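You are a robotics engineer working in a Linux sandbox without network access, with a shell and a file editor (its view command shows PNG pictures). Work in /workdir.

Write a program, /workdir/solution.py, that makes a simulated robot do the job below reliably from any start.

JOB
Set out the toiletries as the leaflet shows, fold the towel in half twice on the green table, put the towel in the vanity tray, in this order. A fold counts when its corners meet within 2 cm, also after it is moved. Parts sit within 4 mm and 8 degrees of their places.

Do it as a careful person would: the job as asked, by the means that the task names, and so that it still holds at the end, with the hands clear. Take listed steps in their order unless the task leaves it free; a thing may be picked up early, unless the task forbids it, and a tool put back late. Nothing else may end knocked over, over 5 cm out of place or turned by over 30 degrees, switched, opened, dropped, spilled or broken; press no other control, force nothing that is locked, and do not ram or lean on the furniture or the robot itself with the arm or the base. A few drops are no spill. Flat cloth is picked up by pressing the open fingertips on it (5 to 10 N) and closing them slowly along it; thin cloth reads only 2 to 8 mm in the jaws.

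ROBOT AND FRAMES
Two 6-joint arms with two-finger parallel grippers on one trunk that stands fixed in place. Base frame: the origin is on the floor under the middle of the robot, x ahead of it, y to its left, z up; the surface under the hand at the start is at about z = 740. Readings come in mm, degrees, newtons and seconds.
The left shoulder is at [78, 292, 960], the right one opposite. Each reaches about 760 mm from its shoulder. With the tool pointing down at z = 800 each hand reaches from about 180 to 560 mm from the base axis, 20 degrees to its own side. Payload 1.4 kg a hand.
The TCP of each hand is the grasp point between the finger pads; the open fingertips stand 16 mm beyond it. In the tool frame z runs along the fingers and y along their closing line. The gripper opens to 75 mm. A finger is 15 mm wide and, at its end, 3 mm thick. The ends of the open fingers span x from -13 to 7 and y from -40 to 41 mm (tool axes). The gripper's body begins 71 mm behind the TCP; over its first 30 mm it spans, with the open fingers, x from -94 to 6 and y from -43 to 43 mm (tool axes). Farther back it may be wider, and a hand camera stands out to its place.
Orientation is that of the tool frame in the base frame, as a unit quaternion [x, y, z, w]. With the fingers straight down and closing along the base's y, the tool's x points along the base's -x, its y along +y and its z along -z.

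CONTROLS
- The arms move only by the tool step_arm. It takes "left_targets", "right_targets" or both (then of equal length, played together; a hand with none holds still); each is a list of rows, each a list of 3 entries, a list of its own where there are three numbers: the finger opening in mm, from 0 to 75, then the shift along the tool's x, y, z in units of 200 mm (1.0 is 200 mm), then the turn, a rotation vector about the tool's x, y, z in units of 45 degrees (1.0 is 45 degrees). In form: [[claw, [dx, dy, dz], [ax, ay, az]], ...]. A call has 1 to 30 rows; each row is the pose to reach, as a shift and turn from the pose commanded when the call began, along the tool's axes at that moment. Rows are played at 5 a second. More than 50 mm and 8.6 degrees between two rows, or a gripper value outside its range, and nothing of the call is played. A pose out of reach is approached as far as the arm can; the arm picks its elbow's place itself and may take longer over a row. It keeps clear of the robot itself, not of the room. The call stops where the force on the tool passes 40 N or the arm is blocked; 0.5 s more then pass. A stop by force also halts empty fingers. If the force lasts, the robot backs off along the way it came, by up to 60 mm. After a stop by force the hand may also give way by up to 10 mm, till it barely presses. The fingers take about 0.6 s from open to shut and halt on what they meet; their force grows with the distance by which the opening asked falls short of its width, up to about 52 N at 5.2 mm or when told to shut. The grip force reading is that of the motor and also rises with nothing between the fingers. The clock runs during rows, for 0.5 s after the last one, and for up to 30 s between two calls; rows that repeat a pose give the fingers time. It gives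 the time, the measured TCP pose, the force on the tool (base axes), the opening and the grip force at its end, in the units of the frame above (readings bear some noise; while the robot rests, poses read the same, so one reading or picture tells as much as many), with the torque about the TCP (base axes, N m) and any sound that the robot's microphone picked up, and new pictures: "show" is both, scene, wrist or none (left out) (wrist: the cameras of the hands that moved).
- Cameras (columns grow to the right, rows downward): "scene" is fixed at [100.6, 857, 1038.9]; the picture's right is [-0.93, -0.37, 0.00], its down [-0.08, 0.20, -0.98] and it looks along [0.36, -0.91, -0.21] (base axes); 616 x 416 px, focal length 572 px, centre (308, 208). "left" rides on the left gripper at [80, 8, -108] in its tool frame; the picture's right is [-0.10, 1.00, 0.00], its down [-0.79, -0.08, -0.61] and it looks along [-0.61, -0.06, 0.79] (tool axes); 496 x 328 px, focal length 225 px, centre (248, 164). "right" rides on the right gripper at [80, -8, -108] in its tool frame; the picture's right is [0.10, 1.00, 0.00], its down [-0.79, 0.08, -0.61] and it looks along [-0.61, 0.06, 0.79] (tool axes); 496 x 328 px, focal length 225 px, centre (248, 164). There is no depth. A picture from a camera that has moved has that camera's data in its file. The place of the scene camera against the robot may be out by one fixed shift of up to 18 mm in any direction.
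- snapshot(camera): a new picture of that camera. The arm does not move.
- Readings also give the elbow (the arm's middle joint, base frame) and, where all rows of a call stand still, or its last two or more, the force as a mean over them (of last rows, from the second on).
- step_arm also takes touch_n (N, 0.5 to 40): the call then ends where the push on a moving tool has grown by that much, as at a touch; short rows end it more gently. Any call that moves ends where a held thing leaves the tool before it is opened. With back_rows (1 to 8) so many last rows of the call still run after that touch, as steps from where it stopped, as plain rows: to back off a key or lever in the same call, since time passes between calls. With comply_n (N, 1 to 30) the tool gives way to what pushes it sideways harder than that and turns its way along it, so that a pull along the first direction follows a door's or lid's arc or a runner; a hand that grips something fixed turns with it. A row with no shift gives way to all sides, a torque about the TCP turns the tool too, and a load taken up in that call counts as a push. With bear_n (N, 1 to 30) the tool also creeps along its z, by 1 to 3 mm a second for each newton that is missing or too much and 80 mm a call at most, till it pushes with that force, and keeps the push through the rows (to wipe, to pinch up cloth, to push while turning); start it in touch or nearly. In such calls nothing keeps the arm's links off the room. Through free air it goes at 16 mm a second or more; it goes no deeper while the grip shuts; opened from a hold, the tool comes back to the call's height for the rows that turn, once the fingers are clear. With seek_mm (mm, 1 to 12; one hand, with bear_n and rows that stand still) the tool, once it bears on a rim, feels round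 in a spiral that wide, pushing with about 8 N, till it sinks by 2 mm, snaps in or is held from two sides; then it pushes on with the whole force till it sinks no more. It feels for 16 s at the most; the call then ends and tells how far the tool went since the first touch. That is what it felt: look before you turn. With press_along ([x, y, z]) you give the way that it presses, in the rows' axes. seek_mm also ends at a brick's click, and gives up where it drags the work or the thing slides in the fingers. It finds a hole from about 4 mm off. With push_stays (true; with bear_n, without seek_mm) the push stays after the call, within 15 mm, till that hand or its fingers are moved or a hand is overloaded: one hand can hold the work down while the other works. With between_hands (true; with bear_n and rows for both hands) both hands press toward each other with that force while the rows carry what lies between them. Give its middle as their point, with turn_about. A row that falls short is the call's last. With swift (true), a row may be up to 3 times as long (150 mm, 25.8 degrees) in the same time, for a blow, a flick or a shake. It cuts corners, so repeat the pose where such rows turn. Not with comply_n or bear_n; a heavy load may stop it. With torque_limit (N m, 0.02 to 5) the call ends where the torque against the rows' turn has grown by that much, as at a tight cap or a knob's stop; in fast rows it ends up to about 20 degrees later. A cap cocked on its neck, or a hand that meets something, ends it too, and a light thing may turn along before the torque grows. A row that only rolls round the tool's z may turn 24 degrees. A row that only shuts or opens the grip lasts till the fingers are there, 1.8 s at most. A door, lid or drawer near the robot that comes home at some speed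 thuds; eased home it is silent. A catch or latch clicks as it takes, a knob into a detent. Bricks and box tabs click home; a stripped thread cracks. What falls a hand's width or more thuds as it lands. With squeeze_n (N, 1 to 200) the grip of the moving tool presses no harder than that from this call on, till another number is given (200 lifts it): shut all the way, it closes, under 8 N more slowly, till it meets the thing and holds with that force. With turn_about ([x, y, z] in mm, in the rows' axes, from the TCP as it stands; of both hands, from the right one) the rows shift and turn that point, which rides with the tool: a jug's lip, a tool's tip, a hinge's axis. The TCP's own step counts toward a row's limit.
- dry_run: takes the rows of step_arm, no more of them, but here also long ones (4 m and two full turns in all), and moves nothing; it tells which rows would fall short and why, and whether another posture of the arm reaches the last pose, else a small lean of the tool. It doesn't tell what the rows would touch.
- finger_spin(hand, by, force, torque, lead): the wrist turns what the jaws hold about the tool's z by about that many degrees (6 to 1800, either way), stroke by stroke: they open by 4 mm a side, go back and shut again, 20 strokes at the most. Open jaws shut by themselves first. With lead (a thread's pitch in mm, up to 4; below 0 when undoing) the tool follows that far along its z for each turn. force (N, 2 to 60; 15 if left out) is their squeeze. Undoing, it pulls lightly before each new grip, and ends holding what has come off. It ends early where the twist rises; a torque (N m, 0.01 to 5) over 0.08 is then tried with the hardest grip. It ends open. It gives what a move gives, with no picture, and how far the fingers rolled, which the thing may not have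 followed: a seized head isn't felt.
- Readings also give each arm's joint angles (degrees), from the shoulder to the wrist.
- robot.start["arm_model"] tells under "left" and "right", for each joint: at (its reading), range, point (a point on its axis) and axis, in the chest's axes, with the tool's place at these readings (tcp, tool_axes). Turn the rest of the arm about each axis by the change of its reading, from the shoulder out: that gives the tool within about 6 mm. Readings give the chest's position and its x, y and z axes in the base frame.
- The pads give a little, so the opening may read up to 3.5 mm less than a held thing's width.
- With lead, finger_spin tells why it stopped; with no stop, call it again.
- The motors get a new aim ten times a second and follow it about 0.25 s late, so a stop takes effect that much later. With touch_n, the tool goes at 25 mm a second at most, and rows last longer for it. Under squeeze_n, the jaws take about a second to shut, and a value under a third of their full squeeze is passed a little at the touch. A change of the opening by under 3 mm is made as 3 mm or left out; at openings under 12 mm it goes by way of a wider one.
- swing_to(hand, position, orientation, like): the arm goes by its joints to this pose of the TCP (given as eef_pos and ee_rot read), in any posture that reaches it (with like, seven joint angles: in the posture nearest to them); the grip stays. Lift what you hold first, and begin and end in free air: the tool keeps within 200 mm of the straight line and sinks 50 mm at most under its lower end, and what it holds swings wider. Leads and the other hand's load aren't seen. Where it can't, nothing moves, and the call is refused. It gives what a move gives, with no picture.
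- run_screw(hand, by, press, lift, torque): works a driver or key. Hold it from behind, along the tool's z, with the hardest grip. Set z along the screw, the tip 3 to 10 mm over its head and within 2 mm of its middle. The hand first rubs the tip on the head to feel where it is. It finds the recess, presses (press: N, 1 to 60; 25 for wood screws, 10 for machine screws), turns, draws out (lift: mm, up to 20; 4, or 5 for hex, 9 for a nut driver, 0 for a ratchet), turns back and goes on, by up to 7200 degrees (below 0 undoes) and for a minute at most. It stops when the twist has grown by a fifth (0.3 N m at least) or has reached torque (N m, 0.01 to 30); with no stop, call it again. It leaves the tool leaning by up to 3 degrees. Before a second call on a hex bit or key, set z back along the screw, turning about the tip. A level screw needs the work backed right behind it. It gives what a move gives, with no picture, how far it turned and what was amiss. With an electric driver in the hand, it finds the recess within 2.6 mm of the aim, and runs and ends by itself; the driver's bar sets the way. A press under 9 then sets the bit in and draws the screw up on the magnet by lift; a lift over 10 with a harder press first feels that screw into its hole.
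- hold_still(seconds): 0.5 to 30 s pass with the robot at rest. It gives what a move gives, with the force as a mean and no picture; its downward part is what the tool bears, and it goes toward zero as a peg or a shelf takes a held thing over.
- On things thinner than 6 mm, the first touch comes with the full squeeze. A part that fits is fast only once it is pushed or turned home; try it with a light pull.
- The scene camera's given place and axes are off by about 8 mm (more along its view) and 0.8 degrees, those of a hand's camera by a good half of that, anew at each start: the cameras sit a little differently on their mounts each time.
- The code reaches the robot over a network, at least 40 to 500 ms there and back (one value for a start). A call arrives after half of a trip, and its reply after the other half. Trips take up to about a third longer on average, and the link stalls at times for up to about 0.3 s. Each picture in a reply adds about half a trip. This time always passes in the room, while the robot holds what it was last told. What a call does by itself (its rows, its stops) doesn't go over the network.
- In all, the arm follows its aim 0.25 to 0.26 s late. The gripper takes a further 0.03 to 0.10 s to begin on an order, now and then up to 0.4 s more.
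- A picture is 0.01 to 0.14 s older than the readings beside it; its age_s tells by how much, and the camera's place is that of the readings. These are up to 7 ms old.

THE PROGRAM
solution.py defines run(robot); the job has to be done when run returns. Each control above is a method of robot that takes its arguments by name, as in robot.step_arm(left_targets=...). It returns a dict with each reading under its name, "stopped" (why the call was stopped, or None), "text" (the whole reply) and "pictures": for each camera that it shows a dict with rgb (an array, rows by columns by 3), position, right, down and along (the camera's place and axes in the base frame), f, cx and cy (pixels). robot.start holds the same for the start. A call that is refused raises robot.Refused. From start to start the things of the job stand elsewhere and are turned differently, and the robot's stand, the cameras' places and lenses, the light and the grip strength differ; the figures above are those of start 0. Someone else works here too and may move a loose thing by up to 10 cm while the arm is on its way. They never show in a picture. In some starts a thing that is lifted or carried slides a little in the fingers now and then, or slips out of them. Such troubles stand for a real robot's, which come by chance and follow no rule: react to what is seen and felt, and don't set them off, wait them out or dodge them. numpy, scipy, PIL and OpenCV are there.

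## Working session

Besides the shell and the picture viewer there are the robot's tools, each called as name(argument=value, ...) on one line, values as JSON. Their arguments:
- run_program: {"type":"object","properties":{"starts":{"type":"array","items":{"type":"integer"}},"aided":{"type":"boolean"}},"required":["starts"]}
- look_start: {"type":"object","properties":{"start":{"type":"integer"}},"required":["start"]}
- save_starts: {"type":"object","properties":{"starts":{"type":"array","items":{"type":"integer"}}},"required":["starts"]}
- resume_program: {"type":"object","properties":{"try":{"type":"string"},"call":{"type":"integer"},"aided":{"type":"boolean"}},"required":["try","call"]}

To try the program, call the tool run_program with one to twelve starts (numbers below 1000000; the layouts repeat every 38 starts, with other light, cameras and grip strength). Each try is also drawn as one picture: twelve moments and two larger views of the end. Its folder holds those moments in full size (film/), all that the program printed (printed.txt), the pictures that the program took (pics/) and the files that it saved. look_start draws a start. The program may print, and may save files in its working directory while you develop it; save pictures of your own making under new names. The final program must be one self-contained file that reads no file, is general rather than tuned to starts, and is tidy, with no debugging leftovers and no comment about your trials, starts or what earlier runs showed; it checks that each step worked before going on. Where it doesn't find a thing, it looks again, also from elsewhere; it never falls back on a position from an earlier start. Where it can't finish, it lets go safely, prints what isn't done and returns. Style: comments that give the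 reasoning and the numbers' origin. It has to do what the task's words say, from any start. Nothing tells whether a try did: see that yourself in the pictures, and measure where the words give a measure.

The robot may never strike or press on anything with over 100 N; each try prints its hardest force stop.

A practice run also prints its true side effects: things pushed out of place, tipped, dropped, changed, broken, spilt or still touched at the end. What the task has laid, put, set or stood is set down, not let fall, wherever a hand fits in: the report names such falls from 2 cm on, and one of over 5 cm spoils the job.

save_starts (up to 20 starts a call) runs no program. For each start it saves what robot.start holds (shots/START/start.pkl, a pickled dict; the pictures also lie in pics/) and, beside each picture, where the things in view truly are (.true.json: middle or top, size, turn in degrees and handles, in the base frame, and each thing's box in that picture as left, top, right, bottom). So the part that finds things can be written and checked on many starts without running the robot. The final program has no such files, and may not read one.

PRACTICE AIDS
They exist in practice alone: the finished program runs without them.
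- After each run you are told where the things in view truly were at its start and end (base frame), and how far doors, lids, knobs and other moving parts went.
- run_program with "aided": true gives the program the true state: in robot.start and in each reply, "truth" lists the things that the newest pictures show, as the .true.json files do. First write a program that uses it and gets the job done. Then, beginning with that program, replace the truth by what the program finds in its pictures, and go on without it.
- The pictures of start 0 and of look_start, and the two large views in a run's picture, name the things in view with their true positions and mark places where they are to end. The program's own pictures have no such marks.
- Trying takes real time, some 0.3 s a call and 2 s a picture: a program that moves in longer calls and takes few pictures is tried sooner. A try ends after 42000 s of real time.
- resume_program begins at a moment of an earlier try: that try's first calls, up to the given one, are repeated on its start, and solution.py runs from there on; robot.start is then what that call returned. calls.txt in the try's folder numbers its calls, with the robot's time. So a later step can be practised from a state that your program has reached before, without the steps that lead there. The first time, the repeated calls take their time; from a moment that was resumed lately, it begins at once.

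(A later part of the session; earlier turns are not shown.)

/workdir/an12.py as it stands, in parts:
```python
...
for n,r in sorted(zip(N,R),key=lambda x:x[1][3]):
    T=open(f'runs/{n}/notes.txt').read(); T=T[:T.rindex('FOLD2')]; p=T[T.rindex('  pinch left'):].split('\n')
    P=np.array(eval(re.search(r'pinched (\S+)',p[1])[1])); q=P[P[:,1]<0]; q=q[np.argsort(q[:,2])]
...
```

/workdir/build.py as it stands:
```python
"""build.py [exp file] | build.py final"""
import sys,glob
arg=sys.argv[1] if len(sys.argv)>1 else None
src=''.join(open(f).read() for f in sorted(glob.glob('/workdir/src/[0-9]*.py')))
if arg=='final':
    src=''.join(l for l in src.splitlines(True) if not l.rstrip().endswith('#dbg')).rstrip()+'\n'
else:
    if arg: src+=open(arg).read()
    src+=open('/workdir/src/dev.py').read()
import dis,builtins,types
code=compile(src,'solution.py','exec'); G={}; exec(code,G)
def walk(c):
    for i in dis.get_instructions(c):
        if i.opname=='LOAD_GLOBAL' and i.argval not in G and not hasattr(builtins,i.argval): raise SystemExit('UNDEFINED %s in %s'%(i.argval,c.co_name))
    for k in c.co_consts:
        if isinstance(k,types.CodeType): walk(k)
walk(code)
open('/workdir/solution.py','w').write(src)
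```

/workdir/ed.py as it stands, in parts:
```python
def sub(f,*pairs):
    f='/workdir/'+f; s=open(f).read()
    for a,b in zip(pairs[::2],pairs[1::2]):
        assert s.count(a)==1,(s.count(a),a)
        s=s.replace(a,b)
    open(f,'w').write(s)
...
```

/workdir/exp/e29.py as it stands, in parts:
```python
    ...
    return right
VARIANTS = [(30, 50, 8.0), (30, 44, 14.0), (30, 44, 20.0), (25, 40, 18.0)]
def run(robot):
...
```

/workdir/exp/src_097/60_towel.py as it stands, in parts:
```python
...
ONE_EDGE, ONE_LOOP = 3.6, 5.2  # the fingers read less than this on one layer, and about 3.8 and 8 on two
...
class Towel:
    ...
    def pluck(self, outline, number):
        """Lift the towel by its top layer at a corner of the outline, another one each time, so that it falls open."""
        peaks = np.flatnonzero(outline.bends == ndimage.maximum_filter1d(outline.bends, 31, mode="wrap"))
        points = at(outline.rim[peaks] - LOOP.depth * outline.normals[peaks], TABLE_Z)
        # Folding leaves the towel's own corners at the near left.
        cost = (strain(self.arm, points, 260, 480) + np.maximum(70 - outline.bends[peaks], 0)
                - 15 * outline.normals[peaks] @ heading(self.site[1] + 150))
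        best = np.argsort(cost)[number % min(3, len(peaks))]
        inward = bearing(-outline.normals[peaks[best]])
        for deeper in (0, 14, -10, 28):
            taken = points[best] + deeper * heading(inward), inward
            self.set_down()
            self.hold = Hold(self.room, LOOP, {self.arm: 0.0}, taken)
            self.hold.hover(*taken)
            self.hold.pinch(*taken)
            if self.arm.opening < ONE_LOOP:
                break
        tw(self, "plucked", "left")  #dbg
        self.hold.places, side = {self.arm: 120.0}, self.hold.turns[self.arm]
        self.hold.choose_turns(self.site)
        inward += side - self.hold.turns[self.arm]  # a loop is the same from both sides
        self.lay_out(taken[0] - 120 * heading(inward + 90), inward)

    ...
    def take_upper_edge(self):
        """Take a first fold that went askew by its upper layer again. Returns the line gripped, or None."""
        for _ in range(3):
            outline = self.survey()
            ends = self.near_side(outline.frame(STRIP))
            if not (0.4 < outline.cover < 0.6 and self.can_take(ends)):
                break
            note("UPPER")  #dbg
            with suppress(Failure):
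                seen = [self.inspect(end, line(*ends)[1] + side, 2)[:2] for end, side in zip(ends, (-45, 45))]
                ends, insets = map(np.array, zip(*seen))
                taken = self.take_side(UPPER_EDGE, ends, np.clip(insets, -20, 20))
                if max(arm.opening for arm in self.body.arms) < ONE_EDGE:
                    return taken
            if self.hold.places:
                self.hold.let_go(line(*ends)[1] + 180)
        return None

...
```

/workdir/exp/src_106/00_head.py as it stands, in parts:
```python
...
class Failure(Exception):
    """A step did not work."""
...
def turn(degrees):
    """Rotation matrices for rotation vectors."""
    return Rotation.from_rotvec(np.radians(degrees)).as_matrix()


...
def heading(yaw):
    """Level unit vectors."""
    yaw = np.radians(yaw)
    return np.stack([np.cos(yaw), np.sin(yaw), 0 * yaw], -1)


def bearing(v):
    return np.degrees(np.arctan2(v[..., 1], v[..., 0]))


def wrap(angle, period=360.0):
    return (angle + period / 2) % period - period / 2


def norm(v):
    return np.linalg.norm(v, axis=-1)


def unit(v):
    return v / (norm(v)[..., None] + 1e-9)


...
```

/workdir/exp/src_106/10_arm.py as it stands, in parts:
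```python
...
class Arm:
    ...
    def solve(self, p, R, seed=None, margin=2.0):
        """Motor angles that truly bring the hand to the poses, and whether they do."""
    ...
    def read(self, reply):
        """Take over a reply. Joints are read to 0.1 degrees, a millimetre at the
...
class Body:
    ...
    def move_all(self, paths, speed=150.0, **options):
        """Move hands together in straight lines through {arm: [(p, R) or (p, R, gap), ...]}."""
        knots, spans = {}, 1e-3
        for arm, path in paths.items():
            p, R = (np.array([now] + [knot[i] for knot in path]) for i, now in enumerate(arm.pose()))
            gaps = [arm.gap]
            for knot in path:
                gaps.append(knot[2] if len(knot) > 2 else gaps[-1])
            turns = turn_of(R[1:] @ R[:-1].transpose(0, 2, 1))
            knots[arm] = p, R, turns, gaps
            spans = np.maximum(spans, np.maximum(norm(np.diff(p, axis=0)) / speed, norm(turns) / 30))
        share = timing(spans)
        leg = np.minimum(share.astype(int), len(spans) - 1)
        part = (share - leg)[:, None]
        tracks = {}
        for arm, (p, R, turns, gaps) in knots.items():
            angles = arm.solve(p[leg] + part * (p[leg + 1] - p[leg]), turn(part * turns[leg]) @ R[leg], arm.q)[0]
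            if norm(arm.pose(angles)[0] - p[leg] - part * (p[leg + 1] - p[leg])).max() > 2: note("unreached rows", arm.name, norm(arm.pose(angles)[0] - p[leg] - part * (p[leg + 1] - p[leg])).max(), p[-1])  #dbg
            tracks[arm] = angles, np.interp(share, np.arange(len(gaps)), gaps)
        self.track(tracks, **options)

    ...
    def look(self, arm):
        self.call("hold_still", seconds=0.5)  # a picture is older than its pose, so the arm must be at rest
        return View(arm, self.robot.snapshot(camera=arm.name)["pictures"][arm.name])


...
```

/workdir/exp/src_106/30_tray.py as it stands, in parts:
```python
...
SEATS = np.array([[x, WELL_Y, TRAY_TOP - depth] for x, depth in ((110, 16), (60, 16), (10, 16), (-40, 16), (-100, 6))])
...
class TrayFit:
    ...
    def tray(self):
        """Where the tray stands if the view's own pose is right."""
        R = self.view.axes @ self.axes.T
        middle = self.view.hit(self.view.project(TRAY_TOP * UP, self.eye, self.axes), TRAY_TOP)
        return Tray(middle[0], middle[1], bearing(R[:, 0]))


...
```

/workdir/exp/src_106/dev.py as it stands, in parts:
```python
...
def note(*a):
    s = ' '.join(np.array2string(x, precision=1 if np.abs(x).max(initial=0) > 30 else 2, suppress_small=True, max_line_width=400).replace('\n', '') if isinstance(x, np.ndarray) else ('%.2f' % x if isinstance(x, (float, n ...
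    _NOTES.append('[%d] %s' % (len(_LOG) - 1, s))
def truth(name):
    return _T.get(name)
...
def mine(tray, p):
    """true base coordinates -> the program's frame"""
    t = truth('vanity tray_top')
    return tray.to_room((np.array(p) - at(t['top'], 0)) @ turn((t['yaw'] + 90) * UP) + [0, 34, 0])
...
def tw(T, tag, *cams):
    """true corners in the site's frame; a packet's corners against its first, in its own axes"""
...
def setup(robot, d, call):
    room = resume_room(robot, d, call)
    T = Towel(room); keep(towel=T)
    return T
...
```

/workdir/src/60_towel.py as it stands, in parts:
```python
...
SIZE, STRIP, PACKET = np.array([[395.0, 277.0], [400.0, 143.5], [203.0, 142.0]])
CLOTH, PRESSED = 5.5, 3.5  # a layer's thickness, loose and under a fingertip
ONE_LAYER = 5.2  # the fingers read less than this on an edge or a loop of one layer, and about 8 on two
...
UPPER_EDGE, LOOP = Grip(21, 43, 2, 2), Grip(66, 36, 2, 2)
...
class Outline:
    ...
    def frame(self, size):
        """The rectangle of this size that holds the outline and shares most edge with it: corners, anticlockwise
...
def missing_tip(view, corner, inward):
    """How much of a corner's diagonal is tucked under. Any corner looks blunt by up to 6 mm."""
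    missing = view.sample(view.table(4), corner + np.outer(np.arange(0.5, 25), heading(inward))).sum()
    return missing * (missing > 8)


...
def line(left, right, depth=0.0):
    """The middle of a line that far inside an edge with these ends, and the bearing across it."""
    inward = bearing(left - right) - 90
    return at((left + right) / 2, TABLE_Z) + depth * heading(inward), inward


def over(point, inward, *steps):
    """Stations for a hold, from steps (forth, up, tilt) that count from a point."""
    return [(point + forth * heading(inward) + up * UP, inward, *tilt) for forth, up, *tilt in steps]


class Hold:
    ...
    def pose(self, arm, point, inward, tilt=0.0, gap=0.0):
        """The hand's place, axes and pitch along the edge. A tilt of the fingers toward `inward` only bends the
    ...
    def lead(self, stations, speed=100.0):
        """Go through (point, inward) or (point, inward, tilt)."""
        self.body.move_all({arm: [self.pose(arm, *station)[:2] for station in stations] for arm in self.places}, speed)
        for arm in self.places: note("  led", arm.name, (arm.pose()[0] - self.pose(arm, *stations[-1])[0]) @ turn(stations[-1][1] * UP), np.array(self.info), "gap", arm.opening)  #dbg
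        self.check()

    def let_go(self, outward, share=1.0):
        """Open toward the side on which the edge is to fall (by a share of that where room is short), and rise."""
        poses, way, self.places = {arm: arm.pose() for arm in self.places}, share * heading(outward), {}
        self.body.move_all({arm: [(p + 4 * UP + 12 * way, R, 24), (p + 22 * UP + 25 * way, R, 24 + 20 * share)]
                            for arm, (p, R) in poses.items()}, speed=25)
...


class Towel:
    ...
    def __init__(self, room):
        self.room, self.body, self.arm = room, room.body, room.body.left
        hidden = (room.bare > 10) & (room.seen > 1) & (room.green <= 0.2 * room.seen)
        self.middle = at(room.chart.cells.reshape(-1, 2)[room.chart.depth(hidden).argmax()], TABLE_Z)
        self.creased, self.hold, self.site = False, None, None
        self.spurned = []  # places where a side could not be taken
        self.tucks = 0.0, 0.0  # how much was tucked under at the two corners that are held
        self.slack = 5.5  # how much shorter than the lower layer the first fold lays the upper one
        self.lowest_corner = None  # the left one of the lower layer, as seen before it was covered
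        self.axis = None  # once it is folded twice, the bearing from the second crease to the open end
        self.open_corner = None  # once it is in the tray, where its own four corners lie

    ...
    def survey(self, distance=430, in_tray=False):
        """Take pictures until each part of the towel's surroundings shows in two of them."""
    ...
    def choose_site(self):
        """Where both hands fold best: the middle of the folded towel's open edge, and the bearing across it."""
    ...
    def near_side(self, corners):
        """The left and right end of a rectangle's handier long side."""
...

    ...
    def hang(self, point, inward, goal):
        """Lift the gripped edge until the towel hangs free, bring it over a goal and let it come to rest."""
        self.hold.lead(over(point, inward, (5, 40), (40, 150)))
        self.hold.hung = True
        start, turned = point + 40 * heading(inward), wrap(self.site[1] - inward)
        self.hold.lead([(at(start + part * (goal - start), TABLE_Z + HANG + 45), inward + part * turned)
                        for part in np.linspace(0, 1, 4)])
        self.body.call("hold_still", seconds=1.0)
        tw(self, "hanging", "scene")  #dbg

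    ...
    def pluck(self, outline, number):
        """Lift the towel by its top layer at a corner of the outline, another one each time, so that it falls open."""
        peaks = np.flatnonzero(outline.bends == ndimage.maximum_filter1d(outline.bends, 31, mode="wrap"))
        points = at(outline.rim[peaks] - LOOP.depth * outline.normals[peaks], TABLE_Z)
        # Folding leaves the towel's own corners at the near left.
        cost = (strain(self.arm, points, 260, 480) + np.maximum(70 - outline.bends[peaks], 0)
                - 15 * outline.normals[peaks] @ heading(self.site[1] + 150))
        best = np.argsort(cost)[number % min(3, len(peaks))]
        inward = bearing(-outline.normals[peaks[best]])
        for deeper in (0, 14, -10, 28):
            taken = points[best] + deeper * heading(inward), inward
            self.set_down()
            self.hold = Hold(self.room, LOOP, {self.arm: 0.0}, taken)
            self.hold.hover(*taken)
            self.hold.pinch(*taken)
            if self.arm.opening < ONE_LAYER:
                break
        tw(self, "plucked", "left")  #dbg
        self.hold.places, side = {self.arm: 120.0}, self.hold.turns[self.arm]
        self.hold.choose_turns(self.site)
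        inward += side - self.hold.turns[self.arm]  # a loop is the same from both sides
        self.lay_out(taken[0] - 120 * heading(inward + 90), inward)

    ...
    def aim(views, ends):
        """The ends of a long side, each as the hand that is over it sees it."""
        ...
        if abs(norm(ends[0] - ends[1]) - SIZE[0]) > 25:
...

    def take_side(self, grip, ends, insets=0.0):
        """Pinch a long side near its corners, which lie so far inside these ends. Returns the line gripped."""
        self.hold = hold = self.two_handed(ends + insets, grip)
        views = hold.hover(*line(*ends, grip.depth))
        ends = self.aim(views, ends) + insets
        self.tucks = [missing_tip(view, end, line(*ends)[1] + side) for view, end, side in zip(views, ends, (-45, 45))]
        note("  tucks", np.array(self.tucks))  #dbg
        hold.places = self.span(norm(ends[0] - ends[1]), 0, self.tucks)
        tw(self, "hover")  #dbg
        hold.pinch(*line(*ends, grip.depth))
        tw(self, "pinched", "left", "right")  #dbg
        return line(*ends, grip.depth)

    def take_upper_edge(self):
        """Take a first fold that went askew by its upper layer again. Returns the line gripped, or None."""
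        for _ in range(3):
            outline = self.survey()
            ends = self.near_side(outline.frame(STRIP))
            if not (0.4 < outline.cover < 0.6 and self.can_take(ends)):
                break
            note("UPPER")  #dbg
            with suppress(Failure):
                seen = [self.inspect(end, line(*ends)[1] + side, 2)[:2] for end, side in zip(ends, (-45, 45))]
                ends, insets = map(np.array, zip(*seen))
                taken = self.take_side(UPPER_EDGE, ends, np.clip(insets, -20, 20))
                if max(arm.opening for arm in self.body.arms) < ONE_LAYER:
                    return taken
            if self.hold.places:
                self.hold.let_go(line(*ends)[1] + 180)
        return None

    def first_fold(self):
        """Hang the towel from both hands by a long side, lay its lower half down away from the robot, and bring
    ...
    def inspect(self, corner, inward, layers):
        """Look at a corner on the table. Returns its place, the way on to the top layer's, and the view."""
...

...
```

```bash
cd /workdir && ls -t exp | head -20; grep -l "take_upper_edge\|UPPER" exp/*.py exp/*.txt 2>/dev/null | grep -v final | head; for f in $(ls -t exp/* | grep -v "final\|src_\|:$" | head -3); do [ -f $f ] && echo "--- $f" && head -40 $f; done; grep -n "UPPER_EDGE, LOOP\|ONE_LAYER =" exp/src_*/60_towel.py exp/final_086.txt
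```

```text
final_107.txt
src_106
e35.py
src_097
src_086
src_077
src_074
src_075
src_072
src_069
src_064
probe.txt
final_086.txt
e33.py
e34.py
final_078.txt
e32.py
e_dog.py
e31.py
final_065.txt
exp/e27.py
exp/towel_v7.txt
exp/towel_v8.txt
exp/towel_v9.txt
--- exp/e35.py
def run(robot):
    T = setup(robot, '103_start1257', 405); room = T.room; tray = room.tray; tray.filled = list(SEATS)
    T.axis = 88.5; corner = np.array([377., 441.9, 740])
    pk(T, "begin", "scene")
    room.make_way(T.arm)
    for length, back, z in ((20, -50, 2), (20, -35, 2), (20, -50, 6)):
        a = at(corner + turn(T.axis * UP) @ np.array([back, -30, 0]), TABLE_Z + 4 * PRESSED + z)
        T.slide(np.linspace(a, a + length * heading(T.axis), 3))
        pk(T, "stroked", "scene")
        corner = T.inspect(corner, T.axis - 135, 4)[0]
--- exp/probe.txt
def run(robot):
    print("stopped:", robot.start["stopped"], "| out of reach" * ("hand out of reach" in robot.start["text"]))
    print("gaps", robot.start["left_finger_gap"], robot.start["right_finger_gap"], robot.start["right_eef_pos"])
    for camera in ("scene", "left", "right"):
        for t in robot.snapshot(camera=camera).get("truth") or []:
            if t["name"] == "towel":
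                print(t["own_corners"], t["centre"], t["top_z"])
                return
--- exp/e33.py
def pat(T, point, yaw, gap, press, shift=np.zeros(3)):
    arm, pitch = T.arm, np.arange(0, 76, 4)
    R = tool(yaw, pitch)
    best = T.room.best_pose(arm, point - R @ PINCH, R, pitch, gap, margin=6.0, elbow=36)
    p, R = point - R[best] @ PINCH, R[best]
    T.room.travel(arm, p + 60 * UP, R, (TABLE_Z + 90, CRUISE))
    T.body.move(arm, (p + 40 * UP, R, gap), (p + 10 * UP, R), speed=60)
    T.body.move(arm, (p, R), (p + shift, R), speed=40, press=press)
    note('  pat', pitch[best], arm.pose()[0] - p - shift, arm.force)
    T.body.move(arm, (p + shift + 60 * UP, R), speed=60)
def run(robot):
    room = resume_room(robot, '083_start1210', 63); body = room.body
    body.left.gap = 44.0; body.right.gap = body.right.opening
    for arm in body.arms: body.anchor(arm)
    body.lift_hands()
    robot.snapshot(camera='scene')
    room.tray.filled = list(SEATS)
    self = T = Towel(room); keep(towel=T)
    T.site = T.choose_site(); T.axis = T.site[1] + 90
    T.middle = mine(room.tray, truth('towel')['centre'])
    size, _ = T.find_packet()
    corner = self.middle + turn(self.axis * UP) @ at(size / 2, 0.0)
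    T.inspect(corner, T.axis - 135, 4)
    tw(T, 'BEFORE', 'scene')
    for a, b in ((-35, -35), (-35, 35)):
        pat(T, at(self.middle + turn(self.axis * UP) @ [size[0] / 2 + a, b, 0], TABLE_Z + 4 * PRESSED), T.axis, 40.0, 2.0)
        T.body.grip(T.arm, 0)
        T.inspect(corner, T.axis - 135, 4)
        tw(T, 'PAT', 'scene')
exp/src_064/60_towel.py:6:ONE_LAYER = 5.2  # the fingers read less than this on an edge or a loop of one layer, and about 8 on two
exp/src_064/60_towel.py:15:UPPER_EDGE, LOOP = Grip(21, 43, 2, 2), Grip(66, 36, 2, 2)
exp/src_069/60_towel.py:6:ONE_LAYER = 5.2  # the fingers read less than this on an edge or a loop of one layer, and about 8 on two
exp/src_069/60_towel.py:15:UPPER_EDGE, LOOP = Grip(21, 43, 2, 2), Grip(66, 36, 2, 2)
exp/src_072/60_towel.py:6:ONE_LAYER = 5.2  # the fingers read less than this on an edge or a loop of one layer, and about 8 on two
exp/src_072/60_towel.py:15:UPPER_EDGE, LOOP = Grip(21, 43, 2, 2), Grip(66, 36, 2, 2)
exp/src_074/60_towel.py:6:ONE_LAYER = 5.2  # the fingers read less than this on an edge or a loop of one layer, and about 8 on two
exp/src_074/60_towel.py:15:UPPER_EDGE, LOOP = Grip(21, 43, 2, 2), Grip(66, 36, 2, 2)
exp/src_075/60_towel.py:6:ONE_LAYER = 5.2  # the fingers read less than this on an edge or a loop of one layer, and about 8 on two
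exp/src_075/60_towel.py:15:UPPER_EDGE, LOOP = Grip(21, 43, 2, 2), Grip(66, 36, 2, 2)
exp/src_077/60_towel.py:6:ONE_LAYER = 5.2  # the fingers read less than this on an edge or a loop of one layer, and about 8 on two
exp/src_077/60_towel.py:15:UPPER_EDGE, LOOP = Grip(21, 43, 2, 2), Grip(66, 36, 2, 2)
exp/src_086/60_towel.py:6:ONE_LAYER = 5.2  # the fingers read less than this on an edge or a loop of one layer, and about 8 on two
exp/src_086/60_towel.py:15:UPPER_EDGE, LOOP = Grip(21, 43, 2, 2), Grip(66, 36, 2, 2)
exp/src_097/60_towel.py:15:UPPER_EDGE, LOOP = Grip(21, 43, 2, 2), Grip(66, 36, 2, 2)
exp/src_106/60_towel.py:6:ONE_LAYER = 5.2  # the fingers read less than this on an edge or a loop of one layer, and about 8 on two
exp/src_106/60_towel.py:15:UPPER_EDGE, LOOP = Grip(21, 43, 2, 2), Grip(66, 36, 2, 2)
exp/final_086.txt:1540:ONE_LAYER = 5.2  # the fingers read less than this on an edge or a loop of one layer, and about 8 on two
exp/final_086.txt:1549:UPPER_EDGE, LOOP = Grip(21, 43, 2, 2), Grip(66, 36, 2, 2)
```

```bash
cd /workdir && for d in runs/{076,077,085,096,097,103,106,107}_start*; do awk -v d=${d#runs/} '/\] UPPER/{u=1} /\] SPREAD|\] FOLD1|\] shot/{u=0} u&&/pinch left/{print d, $0}' $d/notes.txt; done | sed -E 's/ +/ /g' | sort -t'p' -k3 | awk '{print}' | sed -E 's/pinch left//' | sort -t'g' -k2 | cut -c1-120
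```

```text
097_start1255 [765]  [-1.52 -3.62 -5.83] gap 1.40 [-3.1 0. 4.6] pitch 0 felt -4.11
097_start1255 [614]  [-3.88 -2.06 -6.23] gap 1.40 [-4.9 -2.4 6.5] pitch 0 felt -5.64
077_start1121 [670]  [ 1.16 -0.89 -0.83] gap 1.50 [-2.9 -2.3 3.2] pitch 0 felt 1.37
096_start1235 [411]  [ 0.25 -0.48 1.25] gap 2.20 [-2.8 -2.8 6. ] pitch 0 felt 1.91
106_start1251 [539]  [-0.61 -0.06 -0.21] gap 2.30 [-3.2 0.2 6.1] pitch 0 felt -0.13
097_start1288 [1635]  [ 1.09 -2.21 1.3 ] gap 2.40 [-1.5 -3.2 5.5] pitch 0 felt 0.78
097_start1255 [578]  [-2.37 -0.56 -3.39] gap 2.50 [-2. 0.4 5.8] pitch 0 felt -3.13
097_start1253 [534]  [-1.42 -1.9 -2.93] gap 2.50 [-3.2 -1. 5.8] pitch 0 felt -2.73
096_start1273 [1094]  [-2.37 -1.17 0.94] gap 2.50 [-3.2 -3.1 5.7] pitch 0 felt 0.85
076_start1091 [488]  [-2.24 -0.41 -3.42] gap 2.50 [-3.7 -1.2 6.9] pitch 0 felt -2.17
103_start1255 [481]  [-3.08 -0.86 -3.32] gap 2.50 [-3.8 -1.1 5.4] pitch 0 felt -2.77
076_start1091 [426]  [-0.52 -3.08 -2.39] gap 2.50 [-3.8 -1.2 4.7] pitch 0 felt -2.46
096_start1243 [466]  [-0.91 -1.41 -3.03] gap 2.50 [-3.9 -1.5 6. ] pitch 0 felt -2.46
106_start1269 [526]  [-0.23 0.51 -1.56] gap 2.50 [-4. -0.4 6.4] pitch 0 felt -1.34
085_start1222 [506]  [-1.7 -0.24 -3.4 ] gap 2.50 [-4.2 -0.3 4.9] pitch 0 felt -2.91
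077_start1103 [468]  [-1.92 -2.46 -5.02] gap 2.50 [-4.2 -0.5 5. ] pitch 0 felt -4.41
097_start1255 [452]  [ 0.49 0.71 -1.67] gap 2.50 [-4.2 -1.8 7.1] pitch 0 felt -2.88
097_start1255 [543]  [-3.16 -1.37 -3.58] gap 2.50 [-4.5 -1.2 5.8] pitch 0 felt -3.04
097_start1255 [484]  [-3.53 -0.94 -3.48] gap 2.50 [-4.8 -1. 6.1] pitch 0 felt -2.80
097_start1255 [803]  [-3.98 -4.52 -2.54] gap 2.50 [-4.8 -1.4 6.8] pitch 0 felt -3.18
096_start1243 [527]  [-2.58 -1.12 -3.41] gap 2.50 [-4.8 0. 5.8] pitch 0 felt -2.51
096_start1212 [531]  [ 0.22 -1.33 0.99] gap 2.60 [-2.8 -3. 5.8] pitch 0 felt 0.84
103_start1251 [2395]  [ 0.69 -0.3 -0.3 ] gap 2.60 [-3.6 0. 5.7] pitch 0 felt 0.16
103_start1263 [411]  [ 0.94 -1.4 -3.36] gap 2.60 [-3.6 0.2 6.2] pitch 0 felt -2.76
076_start1094 [562]  [-0.38 1.12 -0.34] gap 2.60 [-3.7 -0.7 6.1] pitch 0 felt -0.18
103_start1271 [476]  [ 0.23 -1.65 -4.21] gap 2.60 [-4.1 -0.6 5.9] pitch 0 felt -3.15
096_start1246 [840]  [-0.01 0.22 -0.03] gap 2.60 [-4.6 -0.5 5.3] pitch 0 felt -0.04
076_start1092 [426]  [ 1.76 -0.82 -0.61] gap 2.70 [-3.1 -1.1 5.6] pitch 0 felt -1.58
076_start1097 [516]  [-1.7 -0.21 -2.68] gap 2.70 [-3.5 0.3 6. ] pitch 0 felt -1.81
096_start1242 [671]  [ 0.05 -0.24 -0.36] gap 2.70 [-3.6 -0.5 9.1] pitch 0 felt -2.81
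097_start1255 [648]  [ 2.51 -6.44 -1.49] gap 2.80 [-3.6 -1.2 7. ] pitch 0 felt -3.22
103_start1255 [594]  [-2.23 -2.14 -5.99] gap 2.80 [-3.8 -0.1 5.6] pitch 0 felt -4.77
103_start1255 [404]  [-2.58 -2.59 -3.22] gap 2.80 [-3.9 -0.1 6.3] pitch 0 felt -2.48
097_start1255 [710]  [ 5.03 3.85 -0.88] gap 2.80 [-4.2 0.2 6.6] pitch 0 felt -2.55
097_start1255 [836]  [-2.87 -1.8 -4.62] gap 2.80 [-5. -0.7 5.6] pitch 0 felt -3.34
106_start1269 [460]  [0.41 0.86 0.33] gap 2.80 [-5.7 -1. 6.9] pitch 0 felt -1.12
103_start1288 [450]  [ 0.13 -1.89 0.23] gap 2.90 [-2.5 -2.4 6.3] pitch 0 felt 0.72
097_start1243 [2422]  [-0.93 -2.24 -3.54] gap 2.90 [-2.9 -0.5 5.6] pitch 0 felt -3.11
103_start1251 [2333]  [ 4.37 -1.44 3.26] gap 2.90 [-3.5 -1. 7.8] pitch 0 felt 0.05
106_start1251 [474]  [ 1.66 -0.65 0.47] gap 2.90 [-3.6 -1.1 5.4] pitch 0 felt -0.01
107_start1276 [396]  [ 0.66 -1.63 -3.41] gap 2.90 [-3.7 0.1 6.5] pitch 0 felt -3.87
076_start1094 [437]  [ 0.29 0.06 -0.53] gap 2.90 [-4.4 -1.7 5.9] pitch 0 felt 0.11
097_start1249 [484]  [ 1.34 -1.61 -0.3 ] gap 2.90 [-4.6 -0.9 7.3] pitch 0 felt -1.61
077_start1100 [532]  [-2.5 -0.42 -3.32] gap 2.90 [-4.9 -0.4 5.7] pitch 0 felt -3.22
106_start1311 [514]  [ 1.6 -6.06 2.57] gap 3.00 [-2.2 -2.3 7.3] pitch 0 felt 2.34
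096_start1212 [466]  [-2.12 -1.23 1.25] gap 3.10 [-3. -2.2 6.5] pitch 0 felt 1.15
107_start1266 [2472]  [-0.34 0.25 -4.23] gap 3.10 [-3.4 -0.2 6.8] pitch 0 felt -3.79
076_start1094 [498]  [ 2.46 -0.23 -0.51] gap 3.10 [-3.6 -0.2 6. ] pitch 0 felt -0.58
077_start1103 [420]  [-4.33 -2.27 -2.52] gap 3.10 [-3.6 -1.2 6. ] pitch 0 felt -2.55
107_start1275 [1344]  [ 2.75 -0.43 -7.56] gap 3.10 [-3.7 -0.9 5.7] pitch 0 felt -6.47
103_start1251 [1967]  [ 2.21 -1.25 0.23] gap 3.10 [-3.9 -1.2 4.3] pitch 0 felt 0.24
107_start1266 [2541]  [ 1.65 -0.66 -3.24] gap 3.10 [-4. 0.4 5. ] pitch 0 felt -3.25
103_start1255 [532]  [-1.62 -2.07 -5.88] gap 3.10 [-4.3 0. 6.7] pitch 0 felt -5.23
103_start1251 [2430]  [ 1.39 -0.64 -0.2 ] gap 3.10 [-4.4 -0.8 5.4] pitch 0 felt 0.27
103_start1255 [562]  [-0.9 -2.87 -5.83] gap 3.10 [-4.6 -0.4 5.6] pitch 0 felt -5.35
076_start1094 [373]  [ 3.95 3.34 -0.06] gap 3.40 [-2.8 -0.8 5.7] pitch 0 felt 0.19
077_start1121 [619]  [ 1.06 -1.83 0.6 ] gap 3.50 [-2.8 -2.5 5.4] pitch 0 felt 1.54
106_start1275 [396]  [ 2.11 1.29 -2.31] gap 3.50 [-4.1 -0.3 5.7] pitch 0 felt -2.59
077_start1100 [564]  [-2.65 -0.57 -4.08] gap 3.50 [-4.6 -1.2 5.9] pitch 0 felt -3.31
097_start1252 [373]  [-2.06 -2.74 -4.07] gap 3.50 [-4.8 -0.6 5.2] pitch 0 felt -3.74
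107_start1277 [600]  [-3.45 -2.59 -2.74] gap 3.60 [-4.2 0.1 7.4] pitch 0 felt -3.63
096_start1246 [478]  [-2. -0.81 -0.97] gap 3.80 [-3.9 0.5 8.8] pitch 0 felt -0.43
096_start1242 [635]  [-1.16 -0.72 -3.16] gap 3.80 [-4.2 -0.7 5. ] pitch 0 felt -2.92
096_start1242 [584]  [-2.29 -1.26 -2.67] gap 3.80 [-4.3 -0.5 6.6] pitch 0 felt -2.73
107_start1275 [830]  [ 2.03 -0.81 -5.01] gap 3.80 [-4.7 0.3 5.6] pitch 0 felt -4.98
097_start1251 [431]  [ 1.29 -0.85 0.45] gap 3.90 [-3.6 -0.8 5.1] pitch 0 felt 0.42
097_start1251 [463]  [0.03 0.82 1.01] gap 3.90 [-4.1 -0.6 6. ] pitch 0 felt 0.28
097_start1251 [399]  [-0.78 0.18 0.38] gap 3.90 [-4.2 -1.4 5. ] pitch 0 felt 0.58
096_start1243 [415]  [ 0.89 -0.67 -2.09] gap 4.00 [-3.4 -1.4 6.3] pitch 0 felt -2.55
097_start1256 [831]  [ 1.34 -1.71 -4. ] gap 4.00 [-3.7 -0.4 6.4] pitch 0 felt -3.90
107_start1266 [488]  [-1.32 -0.68 -4.69] gap 4.20 [-4.8 -0.4 6.1] pitch 0 felt -3.47
097_start1256 [866]  [ 1.16 -2.19 -5.18] gap 4.30 [-3.8 -1.2 6. ] pitch 0 felt -4.07
097_start1256 [904]  [-0.79 -0.78 -5.09] gap 4.30 [-3.8 -1.3 4.8] pitch 0 felt -3.88
106_start1274 [403]  [-1.12 -0.86 -3.91] gap 4.30 [-4.3 -0.2 6.8] pitch 0 felt -3.54
097_start1243 [467]  [-2.61 -0.72 -3.68] gap 4.30 [-4.5 -0.4 6.6] pitch 0 felt -3.36
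097_start1243 [502]  [-3.59 -2.16 -3.74] gap 5.00 [-4.4 -0.2 5.6] pitch 0 felt -3.01
097_start1243 [435]  [-0.91 -2.33 -3.74] gap 5.10 [-3.6 0.4 6.2] pitch 0 felt -2.84
```

```bash
cd /workdir && cat > exp/e36.py <<'E'
def run(robot):
    T = setup(robot, 'TRY', CALL); room = T.room; tray = room.tray; tray.filled = list(SEATS)
    robot.snapshot(camera='scene')
    T.site = T.choose_site(); T.creased = True
    T.middle = mine(room.tray, truth('towel')['centre'])
    outline = T.survey()
    ends = T.near_side(outline.frame(STRIP))
    for outer, more in VARIANTS:
        seen = [T.inspect(end, line(*ends)[1] + side, 2)[:2] for end, side in zip(ends, (-45, 45))]
        ends, insets = map(np.array, zip(*seen))
        insets = np.clip(insets, -20, 20); insets[0] += more * unit(ends[1] - ends[0])
        note('VARIANT', outer, more)
        try:
            taken = T.take_side(UPPER_EDGE._replace(outer=outer), ends, insets)
            T.hold.lead(over(*line(*ends), (24, 35), (55, 72)), speed=50)
            tw(T, 'LIFTED', 'scene')
            try: note('aim', T.aim([T.body.look(arm) for arm in T.hold.places], ends) - ends)
            except Failure as f: note('aim failed', f)
            T.hold.lead(over(*line(*ends), (24, 35), (14, 2 * CLOTH)), speed=40)
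        except Failure as f: note('failed', f)
        T.hold.let_go(line(*ends)[1] + 180)
        tw(T, 'AGAIN', 'scene')
E
sed "s/TRY/107_start1266/; s/CALL/462/; s/VARIANTS/[(3,0),(2,0),(3,0),(3.6,0)]/" exp/e36.py > exp/e_tmp.py; python3 build.py exp/e_tmp.py
```

```text
(no output)
```

resume_program(try="107_start1266", call=462, aided=true)

```text
start 1266: the program ran to its end; ended at 819 s after 82 calls; force stops 0; side effects: none; picture: runs/108_start1266/film.png
truly, at the start (base frame, mm): lotion bottle middle [290.0, 30.0, 779.0], turned -125.0 degrees; mouthwash bottle middle [487.0, 19.0, 779.0], turned 154.0 degrees; bath gel bottle middle [298.0, -378.0, 779.0], turned -109.0 degrees; dental kit middle [380.0, -458.0, 785.0], turned -127.0 degrees; wrapped soap middle [368.0, -540.0, 750.0], turned -67.0 degrees; towel middle [415.0, 198.0, 761.0], its own corners [[430.0, 236.0, 743.0], [464.0, 119.0, 744.0], [377.0, 79.0, 743.0], [354.0, 315.0, 743.0]], 31% lying open; green table top [580.0, 20.0, 740.0], turned -90.0 degrees; vanity tray top [470.0, -241.0, 746.0], turned -90.0 degrees; vanity tray middle [470.0, -275.0, 752.0], turned -90.0 degrees
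truly, at the end (base frame, mm): lotion bottle middle [580.0, -379.0, 787.0], turned 158.0 degrees; mouthwash bottle middle [529.0, -378.0, 787.0], turned 100.0 degrees; bath gel bottle middle [479.0, -378.0, 787.0], turned -89.0 degrees; dental kit middle [431.0, -378.0, 793.0], turned -90.0 degrees; wrapped soap middle [370.0, -380.0, 768.0], turned -44.0 degrees; towel middle [351.0, 237.0, 746.0], its own corners [[312.0, 437.0, 752.0], [258.0, 57.0, 743.0], [259.0, 49.0, 755.0], [314.0, 436.0, 758.0]], 51% lying open; green table top [580.0, 20.0, 740.0], turned -90.0 degrees
er(45 - yaws, UP)), signs)
           ~~~~~~~~~~^^^^^^^^^^^^^^^^^^^^^^^^^^^^^^^^^^^^^^^^^^^^^^^^^^^^^^^^^^^^^^^^^^^^^^^^^^^^^
  File "solution.py", line 1656, in best_match
    raise Failure("the towel's edge is not where it should be")
<run_path>.Failure: the towel's edge is not where it should be
```

```bash
cd /workdir; grep -v " led \|tucks" runs/108_start1266/notes.txt | cut -c1-170 | head -70
```

```text
[463] site [325.9 257.2 740. ] -10 [-155.  530.  740.] 0.06 0.06
[477] tray [np.int64(101), np.int64(101), np.int64(102), np.int64(102)] [1.3  1.79 1.02 0.39]
[478] shot 2 cover 0.53 [[343. 458. 749.] [275.  69. 743.] [276.  87. 749.] [346. 462. 754.]] 0.53
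[481]   corner left [339.3 468.5 742.8] -57.90 [0.81 1.  ]
[481]   inset 2 [ 7.87 -1.46  0.  ]
[484]   corner left [270.2  66.6 742.8] 36.90 [0.73 1.  ]
[484]   inset 2 [ 3.99 16.04  0.  ]
[484] VARIANT 3 0
[493]   corner left [338.1 472.3 742.8] -57.35 [0.8  0.95]
[493]   corner right [268.3  70.4 742.8] 35.25 [0.84 1.  ]
[493] hover [[-18,201,9],[-18,-194,3],[-20,-176,9],[-16,205,14]]   D [5, 18]
[496]   pinch left [-1.05 -1.6  -3.72] gap 4.00 [-4.2  0.5  6.1] pitch 0 felt -2.91
[496]   pinch right [ 0.42  5.79 -0.13] gap 2.10 [-1.5  1.9  5.9] pitch 10 felt 0.23
[498] pinched [[6,196,15],[-16,-195,3],[0,-161,14],[8,201,21]] tips [[2,190,3],[-1,-150,7]] D [6, 37]
[500] LIFTED [[34,186,86],[-18,-197,3],[33,-178,84],[35,192,92]] tips [[30,179,75],[32,-167,77]] D [6, 55]
[504]   corner left [382.5 466.7 742.8] -67.35 [0.65 0.92]
[504]   corner right [270.2  68.5 742.8] 34.05 [0.89 1.  ]
[504] aim [[43.2 -1.8  2.8] [ 0.   1.9  2.8]]
[508] AGAIN [[-23,191,12],[-22,-195,3],[-17,-191,19],[-21,193,18]]   D [4, 6]
[511]   corner left [327.5 456.1 742.8] -52.35 [0.74 1.  ]
[511]   inset 2 [ 4.93 -0.85  0.  ]
[513]   corner left [267.1  50.3 742.8] 49.05 [0.43 0.72]
[513]   inset 2 [0. 0. 0.]
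[513] VARIANT 2 0
[522]   corner left [328.1 461.7 742.8] -53.47 [0.81 1.  ]
[522]   corner right [267.7  71.6 742.8] 32.73 [0.79 1.  ]
[522] hover [[-23,191,12],[-22,-195,3],[-17,-191,19],[-21,193,18]]   D [4, 6]
[525]   pinch left [ 1.29 -0.8  -4.37] gap 4.40 [-4.2  0.3  4.8] pitch 0 felt -3.60
[525]   pinch right [-0.82  1.77  0.28] gap 3.40 [-3.3 -2.   6. ] pitch 5 felt -0.10
[527] pinched [[-3,190,15],[-13,-198,3],[-13,-194,12],[-1,192,21]] tips [[-6,179,3],[-5,-169,7]] D [2, 4]
[529] LIFTED [[25,178,87],[-21,-204,3],[33,-208,83],[26,179,92]] tips [[21,167,74],[32,-182,78]] D [2, 54]
[533]   corner left [377.4 452.9 742.8] -65.87 [0.67 0.95]
[533]   corner right [265.3  60.2 742.8] 39.13 [0.86 1.  ]
[533] aim [[49.9 -3.2  2.8] [-1.8  9.9  2.8]]
[537] AGAIN [[-35,179,12],[-22,-205,3],[-19,-213,15],[-32,178,18]]   D [2, 8]
[540]   corner left [312.5 443.  742.8] -48.47 [0.72 1.  ]
[540]   inset 2 [ 5.44 -0.81  0.  ]
[544]   no match [0.43 1.  ]
[544] Traceback (most recent call last):
  File "solution.py", line 2457, in run
    try: _run(_Logged(robot))
         ~~~~^^^^^^^^^^^^^^^^
  File "solution.py", line 2411, in run
    seen = [T.inspect(end, line(*ends)[1] + side, 2)[:2] for end, side in zip(ends, (-45, 45))]
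            ~~~~~~~~~^^^^^^^^^^^^^^^^^^^^^^^^^^^^^^^
  File "solution.py", line 2234, in inspect
    corner = sharpen_corner(view, corner, inward)
  File "solution.py", line 1667, in sharpen_corner
    i, j = best_match(view, places[:, None, None] + probes @ turn(np.outer(45 - yaws, UP)), signs)
           ~~~~~~~~~~^^^^^^^^^^^^^^^^^^^^^^^^^^^^^^^^^^^^^^^^^^^^^^^^^^^^^^^^^^^^^^^^^^^^^^^^^^^^^
  File "solution.py", line 1656, in best_match
    raise Failure("the towel's edge is not where it should be")
<run_path>.Failure: the towel's edge is not where it should be

[544] real 151.76 cpu 3.78
```

```bash
cd /workdir && sed "s/TRY/107_start1266/; s/CALL/462/; s/VARIANTS/[(2,35)]/" exp/e36.py > exp/e_tmp.py; python3 build.py exp/e_tmp.py; ls runs/108_start1266/pics | head -30; python3 - <<'E'
import cv2,glob,numpy as np
f=sorted(glob.glob('runs/108_start1266/pics/*left.png'))
print(f[:12])
ims=[cv2.resize(cv2.imread(x),None,fx=1.5,fy=1.5,interpolation=cv2.INTER_CUBIC) for x in f[4:8]]
cv2.imwrite('v/a.png',np.vstack([np.hstack(ims[:2]),np.hstack(ims[2:])]))
E
```

```text
513_left.json
513_left.png
514_scene.json
514_scene.png
518_left.json
518_left.png
521_left.json
521_left.png
525_right.json
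525_right.png
528_right.json
528_right.png
532_left.json
532_left.png
535_left.json
535_left.png
543_left.json
543_left.png
545_right.json
545_right.png
549_left.json
549_left.png
550_right.json
550_right.png
552_scene.json
552_scene.png
554_left.json
554_left.png
556_right.json
556_right.png
['runs/108_start1266/pics/513_left.png', 'runs/108_start1266/pics/518_left.png', 'runs/108_start1266/pics/521_left.png', 'runs/108_start1266/pics/532_left.png', 'runs/108_start1266/pics/535_left.png', 'runs/108_start1266/pics/543_left.png', 'runs/108_start1266/pics/549_left.png', 'runs/108_start1266/pics/554_left.png', 'runs/108_start1266/pics/563_left.png', 'runs/108_start1266/pics/565_left.png', 'runs/108_start1266/pics/572_left.png', 'runs/108_start1266/pics/578_left.png']
```

View /workdir/v/a.png

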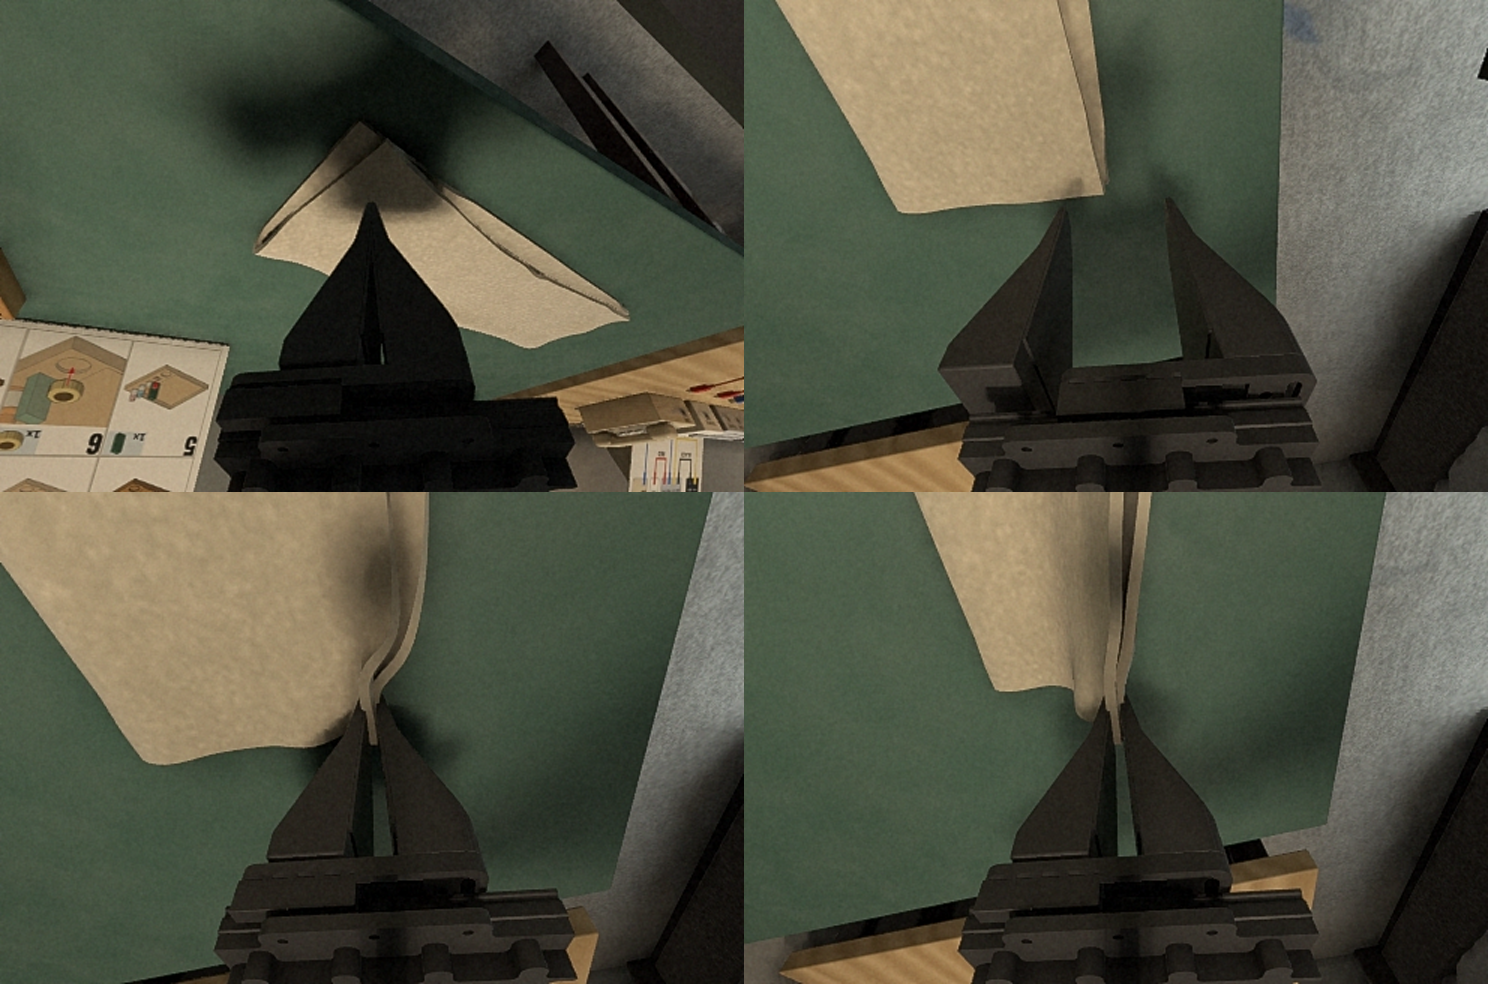

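resume_program(try="107_start1266", call=462, aided=true)

```text
start 1266: the program ran to its end; ended at 763 s after 49 calls; force stops 0; side effects: none; picture: runs/109_start1266/film.png
truly, at the start (base frame, mm): lotion bottle middle [290.0, 30.0, 779.0], turned -125.0 degrees; mouthwash bottle middle [487.0, 19.0, 779.0], turned 154.0 degrees; bath gel bottle middle [298.0, -378.0, 779.0], turned -109.0 degrees; dental kit middle [380.0, -458.0, 785.0], turned -127.0 degrees; wrapped soap middle [368.0, -540.0, 750.0], turned -67.0 degrees; towel middle [415.0, 198.0, 761.0], its own corners [[430.0, 236.0, 743.0], [464.0, 119.0, 744.0], [377.0, 79.0, 743.0], [354.0, 315.0, 743.0]], 31% lying open; green table top [580.0, 20.0, 740.0], turned -90.0 degrees; vanity tray top [470.0, -241.0, 746.0], turned -90.0 degrees; vanity tray middle [470.0, -275.0, 752.0], turned -90.0 degrees
truly, at the end (base frame, mm): wrapped soap middle [370.0, -380.0, 768.0], turned -44.0 degrees; towel middle [363.0, 254.0, 746.0], its own corners [[328.0, 452.0, 745.0], [268.0, 65.0, 743.0], [261.0, 87.0, 751.0], [330.0, 463.0, 754.0]], 52% lying open
```

```bash
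cd /workdir; grep -v " led \|tucks" runs/109_start1266/notes.txt | cut -c1-170 | head -40
```

```text
[463] site [325.9 257.2 740. ] -10 [-155.  530.  740.] 0.06 0.06
[477] tray [np.int64(99), np.int64(101), np.int64(101), np.int64(102)] [1.18 1.51 1.01 0.45]
[478] shot 2 cover 0.53 [[343. 458. 749.] [275.  69. 743.] [276.  87. 749.] [346. 462. 754.]] 0.53
[481]   corner left [339.2 468.7 742.8] -57.90 [0.81 1.  ]
[481]   inset 2 [ 7.87 -1.46  0.  ]
[484]   corner left [268.9  68.  742.8] 35.70 [0.76 1.  ]
[484]   inset 2 [ 7.34 14.91  0.  ]
[484] VARIANT 2 35
[493]   corner left [338.  473.1 742.8] -57.55 [0.66 0.79]
[493]   corner right [269.5  69.9 742.8] 36.25 [0.88 1.  ]
[493] hover [[-18,201,9],[-18,-194,3],[-20,-176,9],[-16,205,14]]   D [5, 18]
[496]    >> step_arm stopped in row 17 (left hand): the held thing left the tool; the commanded pose is now the measured one
[496] STOPPED stopped in row 17 (left hand): the held thing left the tool; the commanded pose is now the measured one
[499]   pinch left [-1.01  0.22 -3.45] gap 2.70 [-2.9  0.6  5.6] pitch 0 felt -3.45
[499]   pinch right [ 0.65  4.03 -0.41] gap 2.50 [-4.2 -3.1  6. ] pitch 5 felt -0.25
[501] pinched [[-14,191,6],[-12,-194,3],[5,-165,15],[5,201,23]] tips [[2,158,4],[3,-152,7]] D [22, 33]
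[503] LIFTED [[-17,196,9],[-13,-195,3],[33,-160,85],[33,206,94]] tips [[30,163,75],[31,-149,78]] D [51, 59]
[507]   corner left [336.7 458.1 742.8] -48.75 [0.75 0.88]
[507]   corner right [272.7  68.  742.8] 33.85 [0.9 1. ]
[507] aim [[ -2.5  -10.6    2.75] [  3.8    0.     2.75]]
[511] AGAIN [[-21,196,5],[-13,-195,3],[-24,-175,11],[-21,207,14]]   D [11, 23]
[511] real 90.04 cpu 2.31
```

```bash
cd /workdir && python3 - <<'E'
from ed import *
sub('src/60_towel.py',
 "ONE_LAYER = 5.2  # the fingers read less than this on an edge or a loop of one layer, and about 8 on two\n",
 "ONE_EDGE, ONE_LOOP = 3.7, 5.2  # the fingers read less than this on an edge or a loop of one layer, and more on two\n",
 "            if self.arm.opening < ONE_LAYER:", "            if self.arm.opening < ONE_LOOP:",
 "for arm in self.body.arms) < ONE_LAYER:", "for arm in self.body.arms) < ONE_EDGE:",
 '''    def take_side(self, grip, ends, insets=0.0):
        """Pinch a long side near its corners, which lie so far inside these ends. Returns the line gripped."""
''','''    def take_side(self, grip, ends, insets=0.0, spared=0.0):
        """Pinch a long side near its corners, which lie so far inside these ends, but spare that much more of them.
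        Returns the line gripped."""
''',
 '''        self.tucks = [missing_tip(view, end, line(*ends)[1] + side) for view, end, side in zip(views, ends, (-45, 45))]
''','''        tucks = [missing_tip(view, end, line(*ends)[1] + side) for view, end, side in zip(views, ends, (-45, 45))]
        self.tucks = np.maximum(tucks, spared)
''',
 '''        for _ in range(3):
            outline = self.survey()
            ends = self.near_side(outline.frame(STRIP))
''','''        for spared in ((30, 0), (45, 20), (15, 35)):  # a corner of the lower layer that curls up would be caught too
            outline = self.survey()
            ends = self.near_side(outline.frame(STRIP))
''',
 "np.clip(insets, -20, 20))", "np.clip(insets, -20, 20), spared)",
 "self.tucks = 0.0, 0.0  # how much was tucked under at the two corners that are held",
 "self.tucks = 0.0, 0.0  # how much more than the hem is left free at the two corners that are held",
 "point + 40 * heading(inward), wrap(self.site[1] - inward)", "point + 40 * heading(inward), self.site[1] - inward",
 "        inward += side - self.hold.turns[self.arm]  # a loop is the same from both sides\n",
 "        # A loop is the same from both sides. The wrist must turn by way of the front, since it has a stop behind.\n"
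 "        inward = wrap(inward + side) - self.hold.turns[self.arm]\n",
 "    inward = bearing(left - right) - 90\n    return at", "    inward = wrap(bearing(left - right) - 90)\n    return at")
s=open('src/10_arm.py').read()
i=s.index("            angles = arm.solve(p[leg] + part"); j=s.index("            tracks[arm] = angles, np.interp(share")
s=s[:i]+'''            places = p[leg] + part * (p[leg + 1] - p[leg])
            angles = arm.solve(places, turn(part * turns[leg]) @ R[leg], arm.q)[0]
            if norm(arm.pose(angles)[0] - places).max() > 2: note("unreached rows", arm.name, norm(arm.pose(angles)[0] - places).max(), p[-1])  #dbg
            if norm(arm.pose(angles)[0] - places).max() > 25:
                raise Failure("a hand's way is out of reach")
'''+s[j:]
open('src/10_arm.py','w').write(s)
E
grep -n "def wrap" -A4 src/00_head.py; grep -n "def bearing" -A3 src/00_head.py; grep -n "def tool" -A6 src/00_head.py
cat > exp/e37.py <<'E'
def run(robot):
    T = setup(robot, 'TRY', CALL); room = T.room; tray = room.tray; tray.filled = list(SEATS)
    robot.snapshot(camera='scene')
    T.creased = True
    T.middle = mine(room.tray, truth('towel')['centre'])
    T.spread = None
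    for k in range(COUNT):
        T.first_fold()
E
sed "s/TRY/107_start1266/; s/CALL/462/; s/COUNT/4/" exp/e37.py > exp/e_tmp.py; python3 build.py exp/e_tmp.py; grep -n "FAILED 1" runs/106_start1274/notes.txt runs/097_start{1243,1251,1256}/notes.txt | cut -c1-100
```

```text
70:def wrap(angle, period=360.0):
71-    return (angle + period / 2) % period - period / 2
72-
73-
74-def norm(v):
66:def bearing(v):
67-    return np.degrees(np.arctan2(v[..., 1], v[..., 0]))
68-
69-
47:def tool(yaw, pitch=0.0, roll=0.0):
48-    """Tool axes. With no pitch the fingers point down and the camera looks
49-    toward `yaw`; pitch swings the fingertips out that way."""
50-    angles = np.stack(np.broadcast_arrays(yaw, -np.asarray(pitch), roll), -1)
51-    return Rotation.from_euler("ZYX", angles, degrees=True).as_matrix() @ np.diag([-1.0, 1.0, -1.0])
52-
53-
runs/106_start1274/notes.txt:191:[372] FAILED 1 the towel's corners do not meet
runs/106_start1274/notes.txt:232:[436] FAILED 1 the towel's corners do not meet
runs/097_start1243/notes.txt:197:[410] FAILED 1 the towel's corners do not meet
runs/097_start1243/notes.txt:766:[2394] FAILED 1 the towel's corners do not meet
runs/097_start1251/notes.txt:187:[367] FAILED 1 the towel's corners do not meet
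runs/097_start1256/notes.txt:316:[793] FAILED 1 the towel's corners do not meet
```

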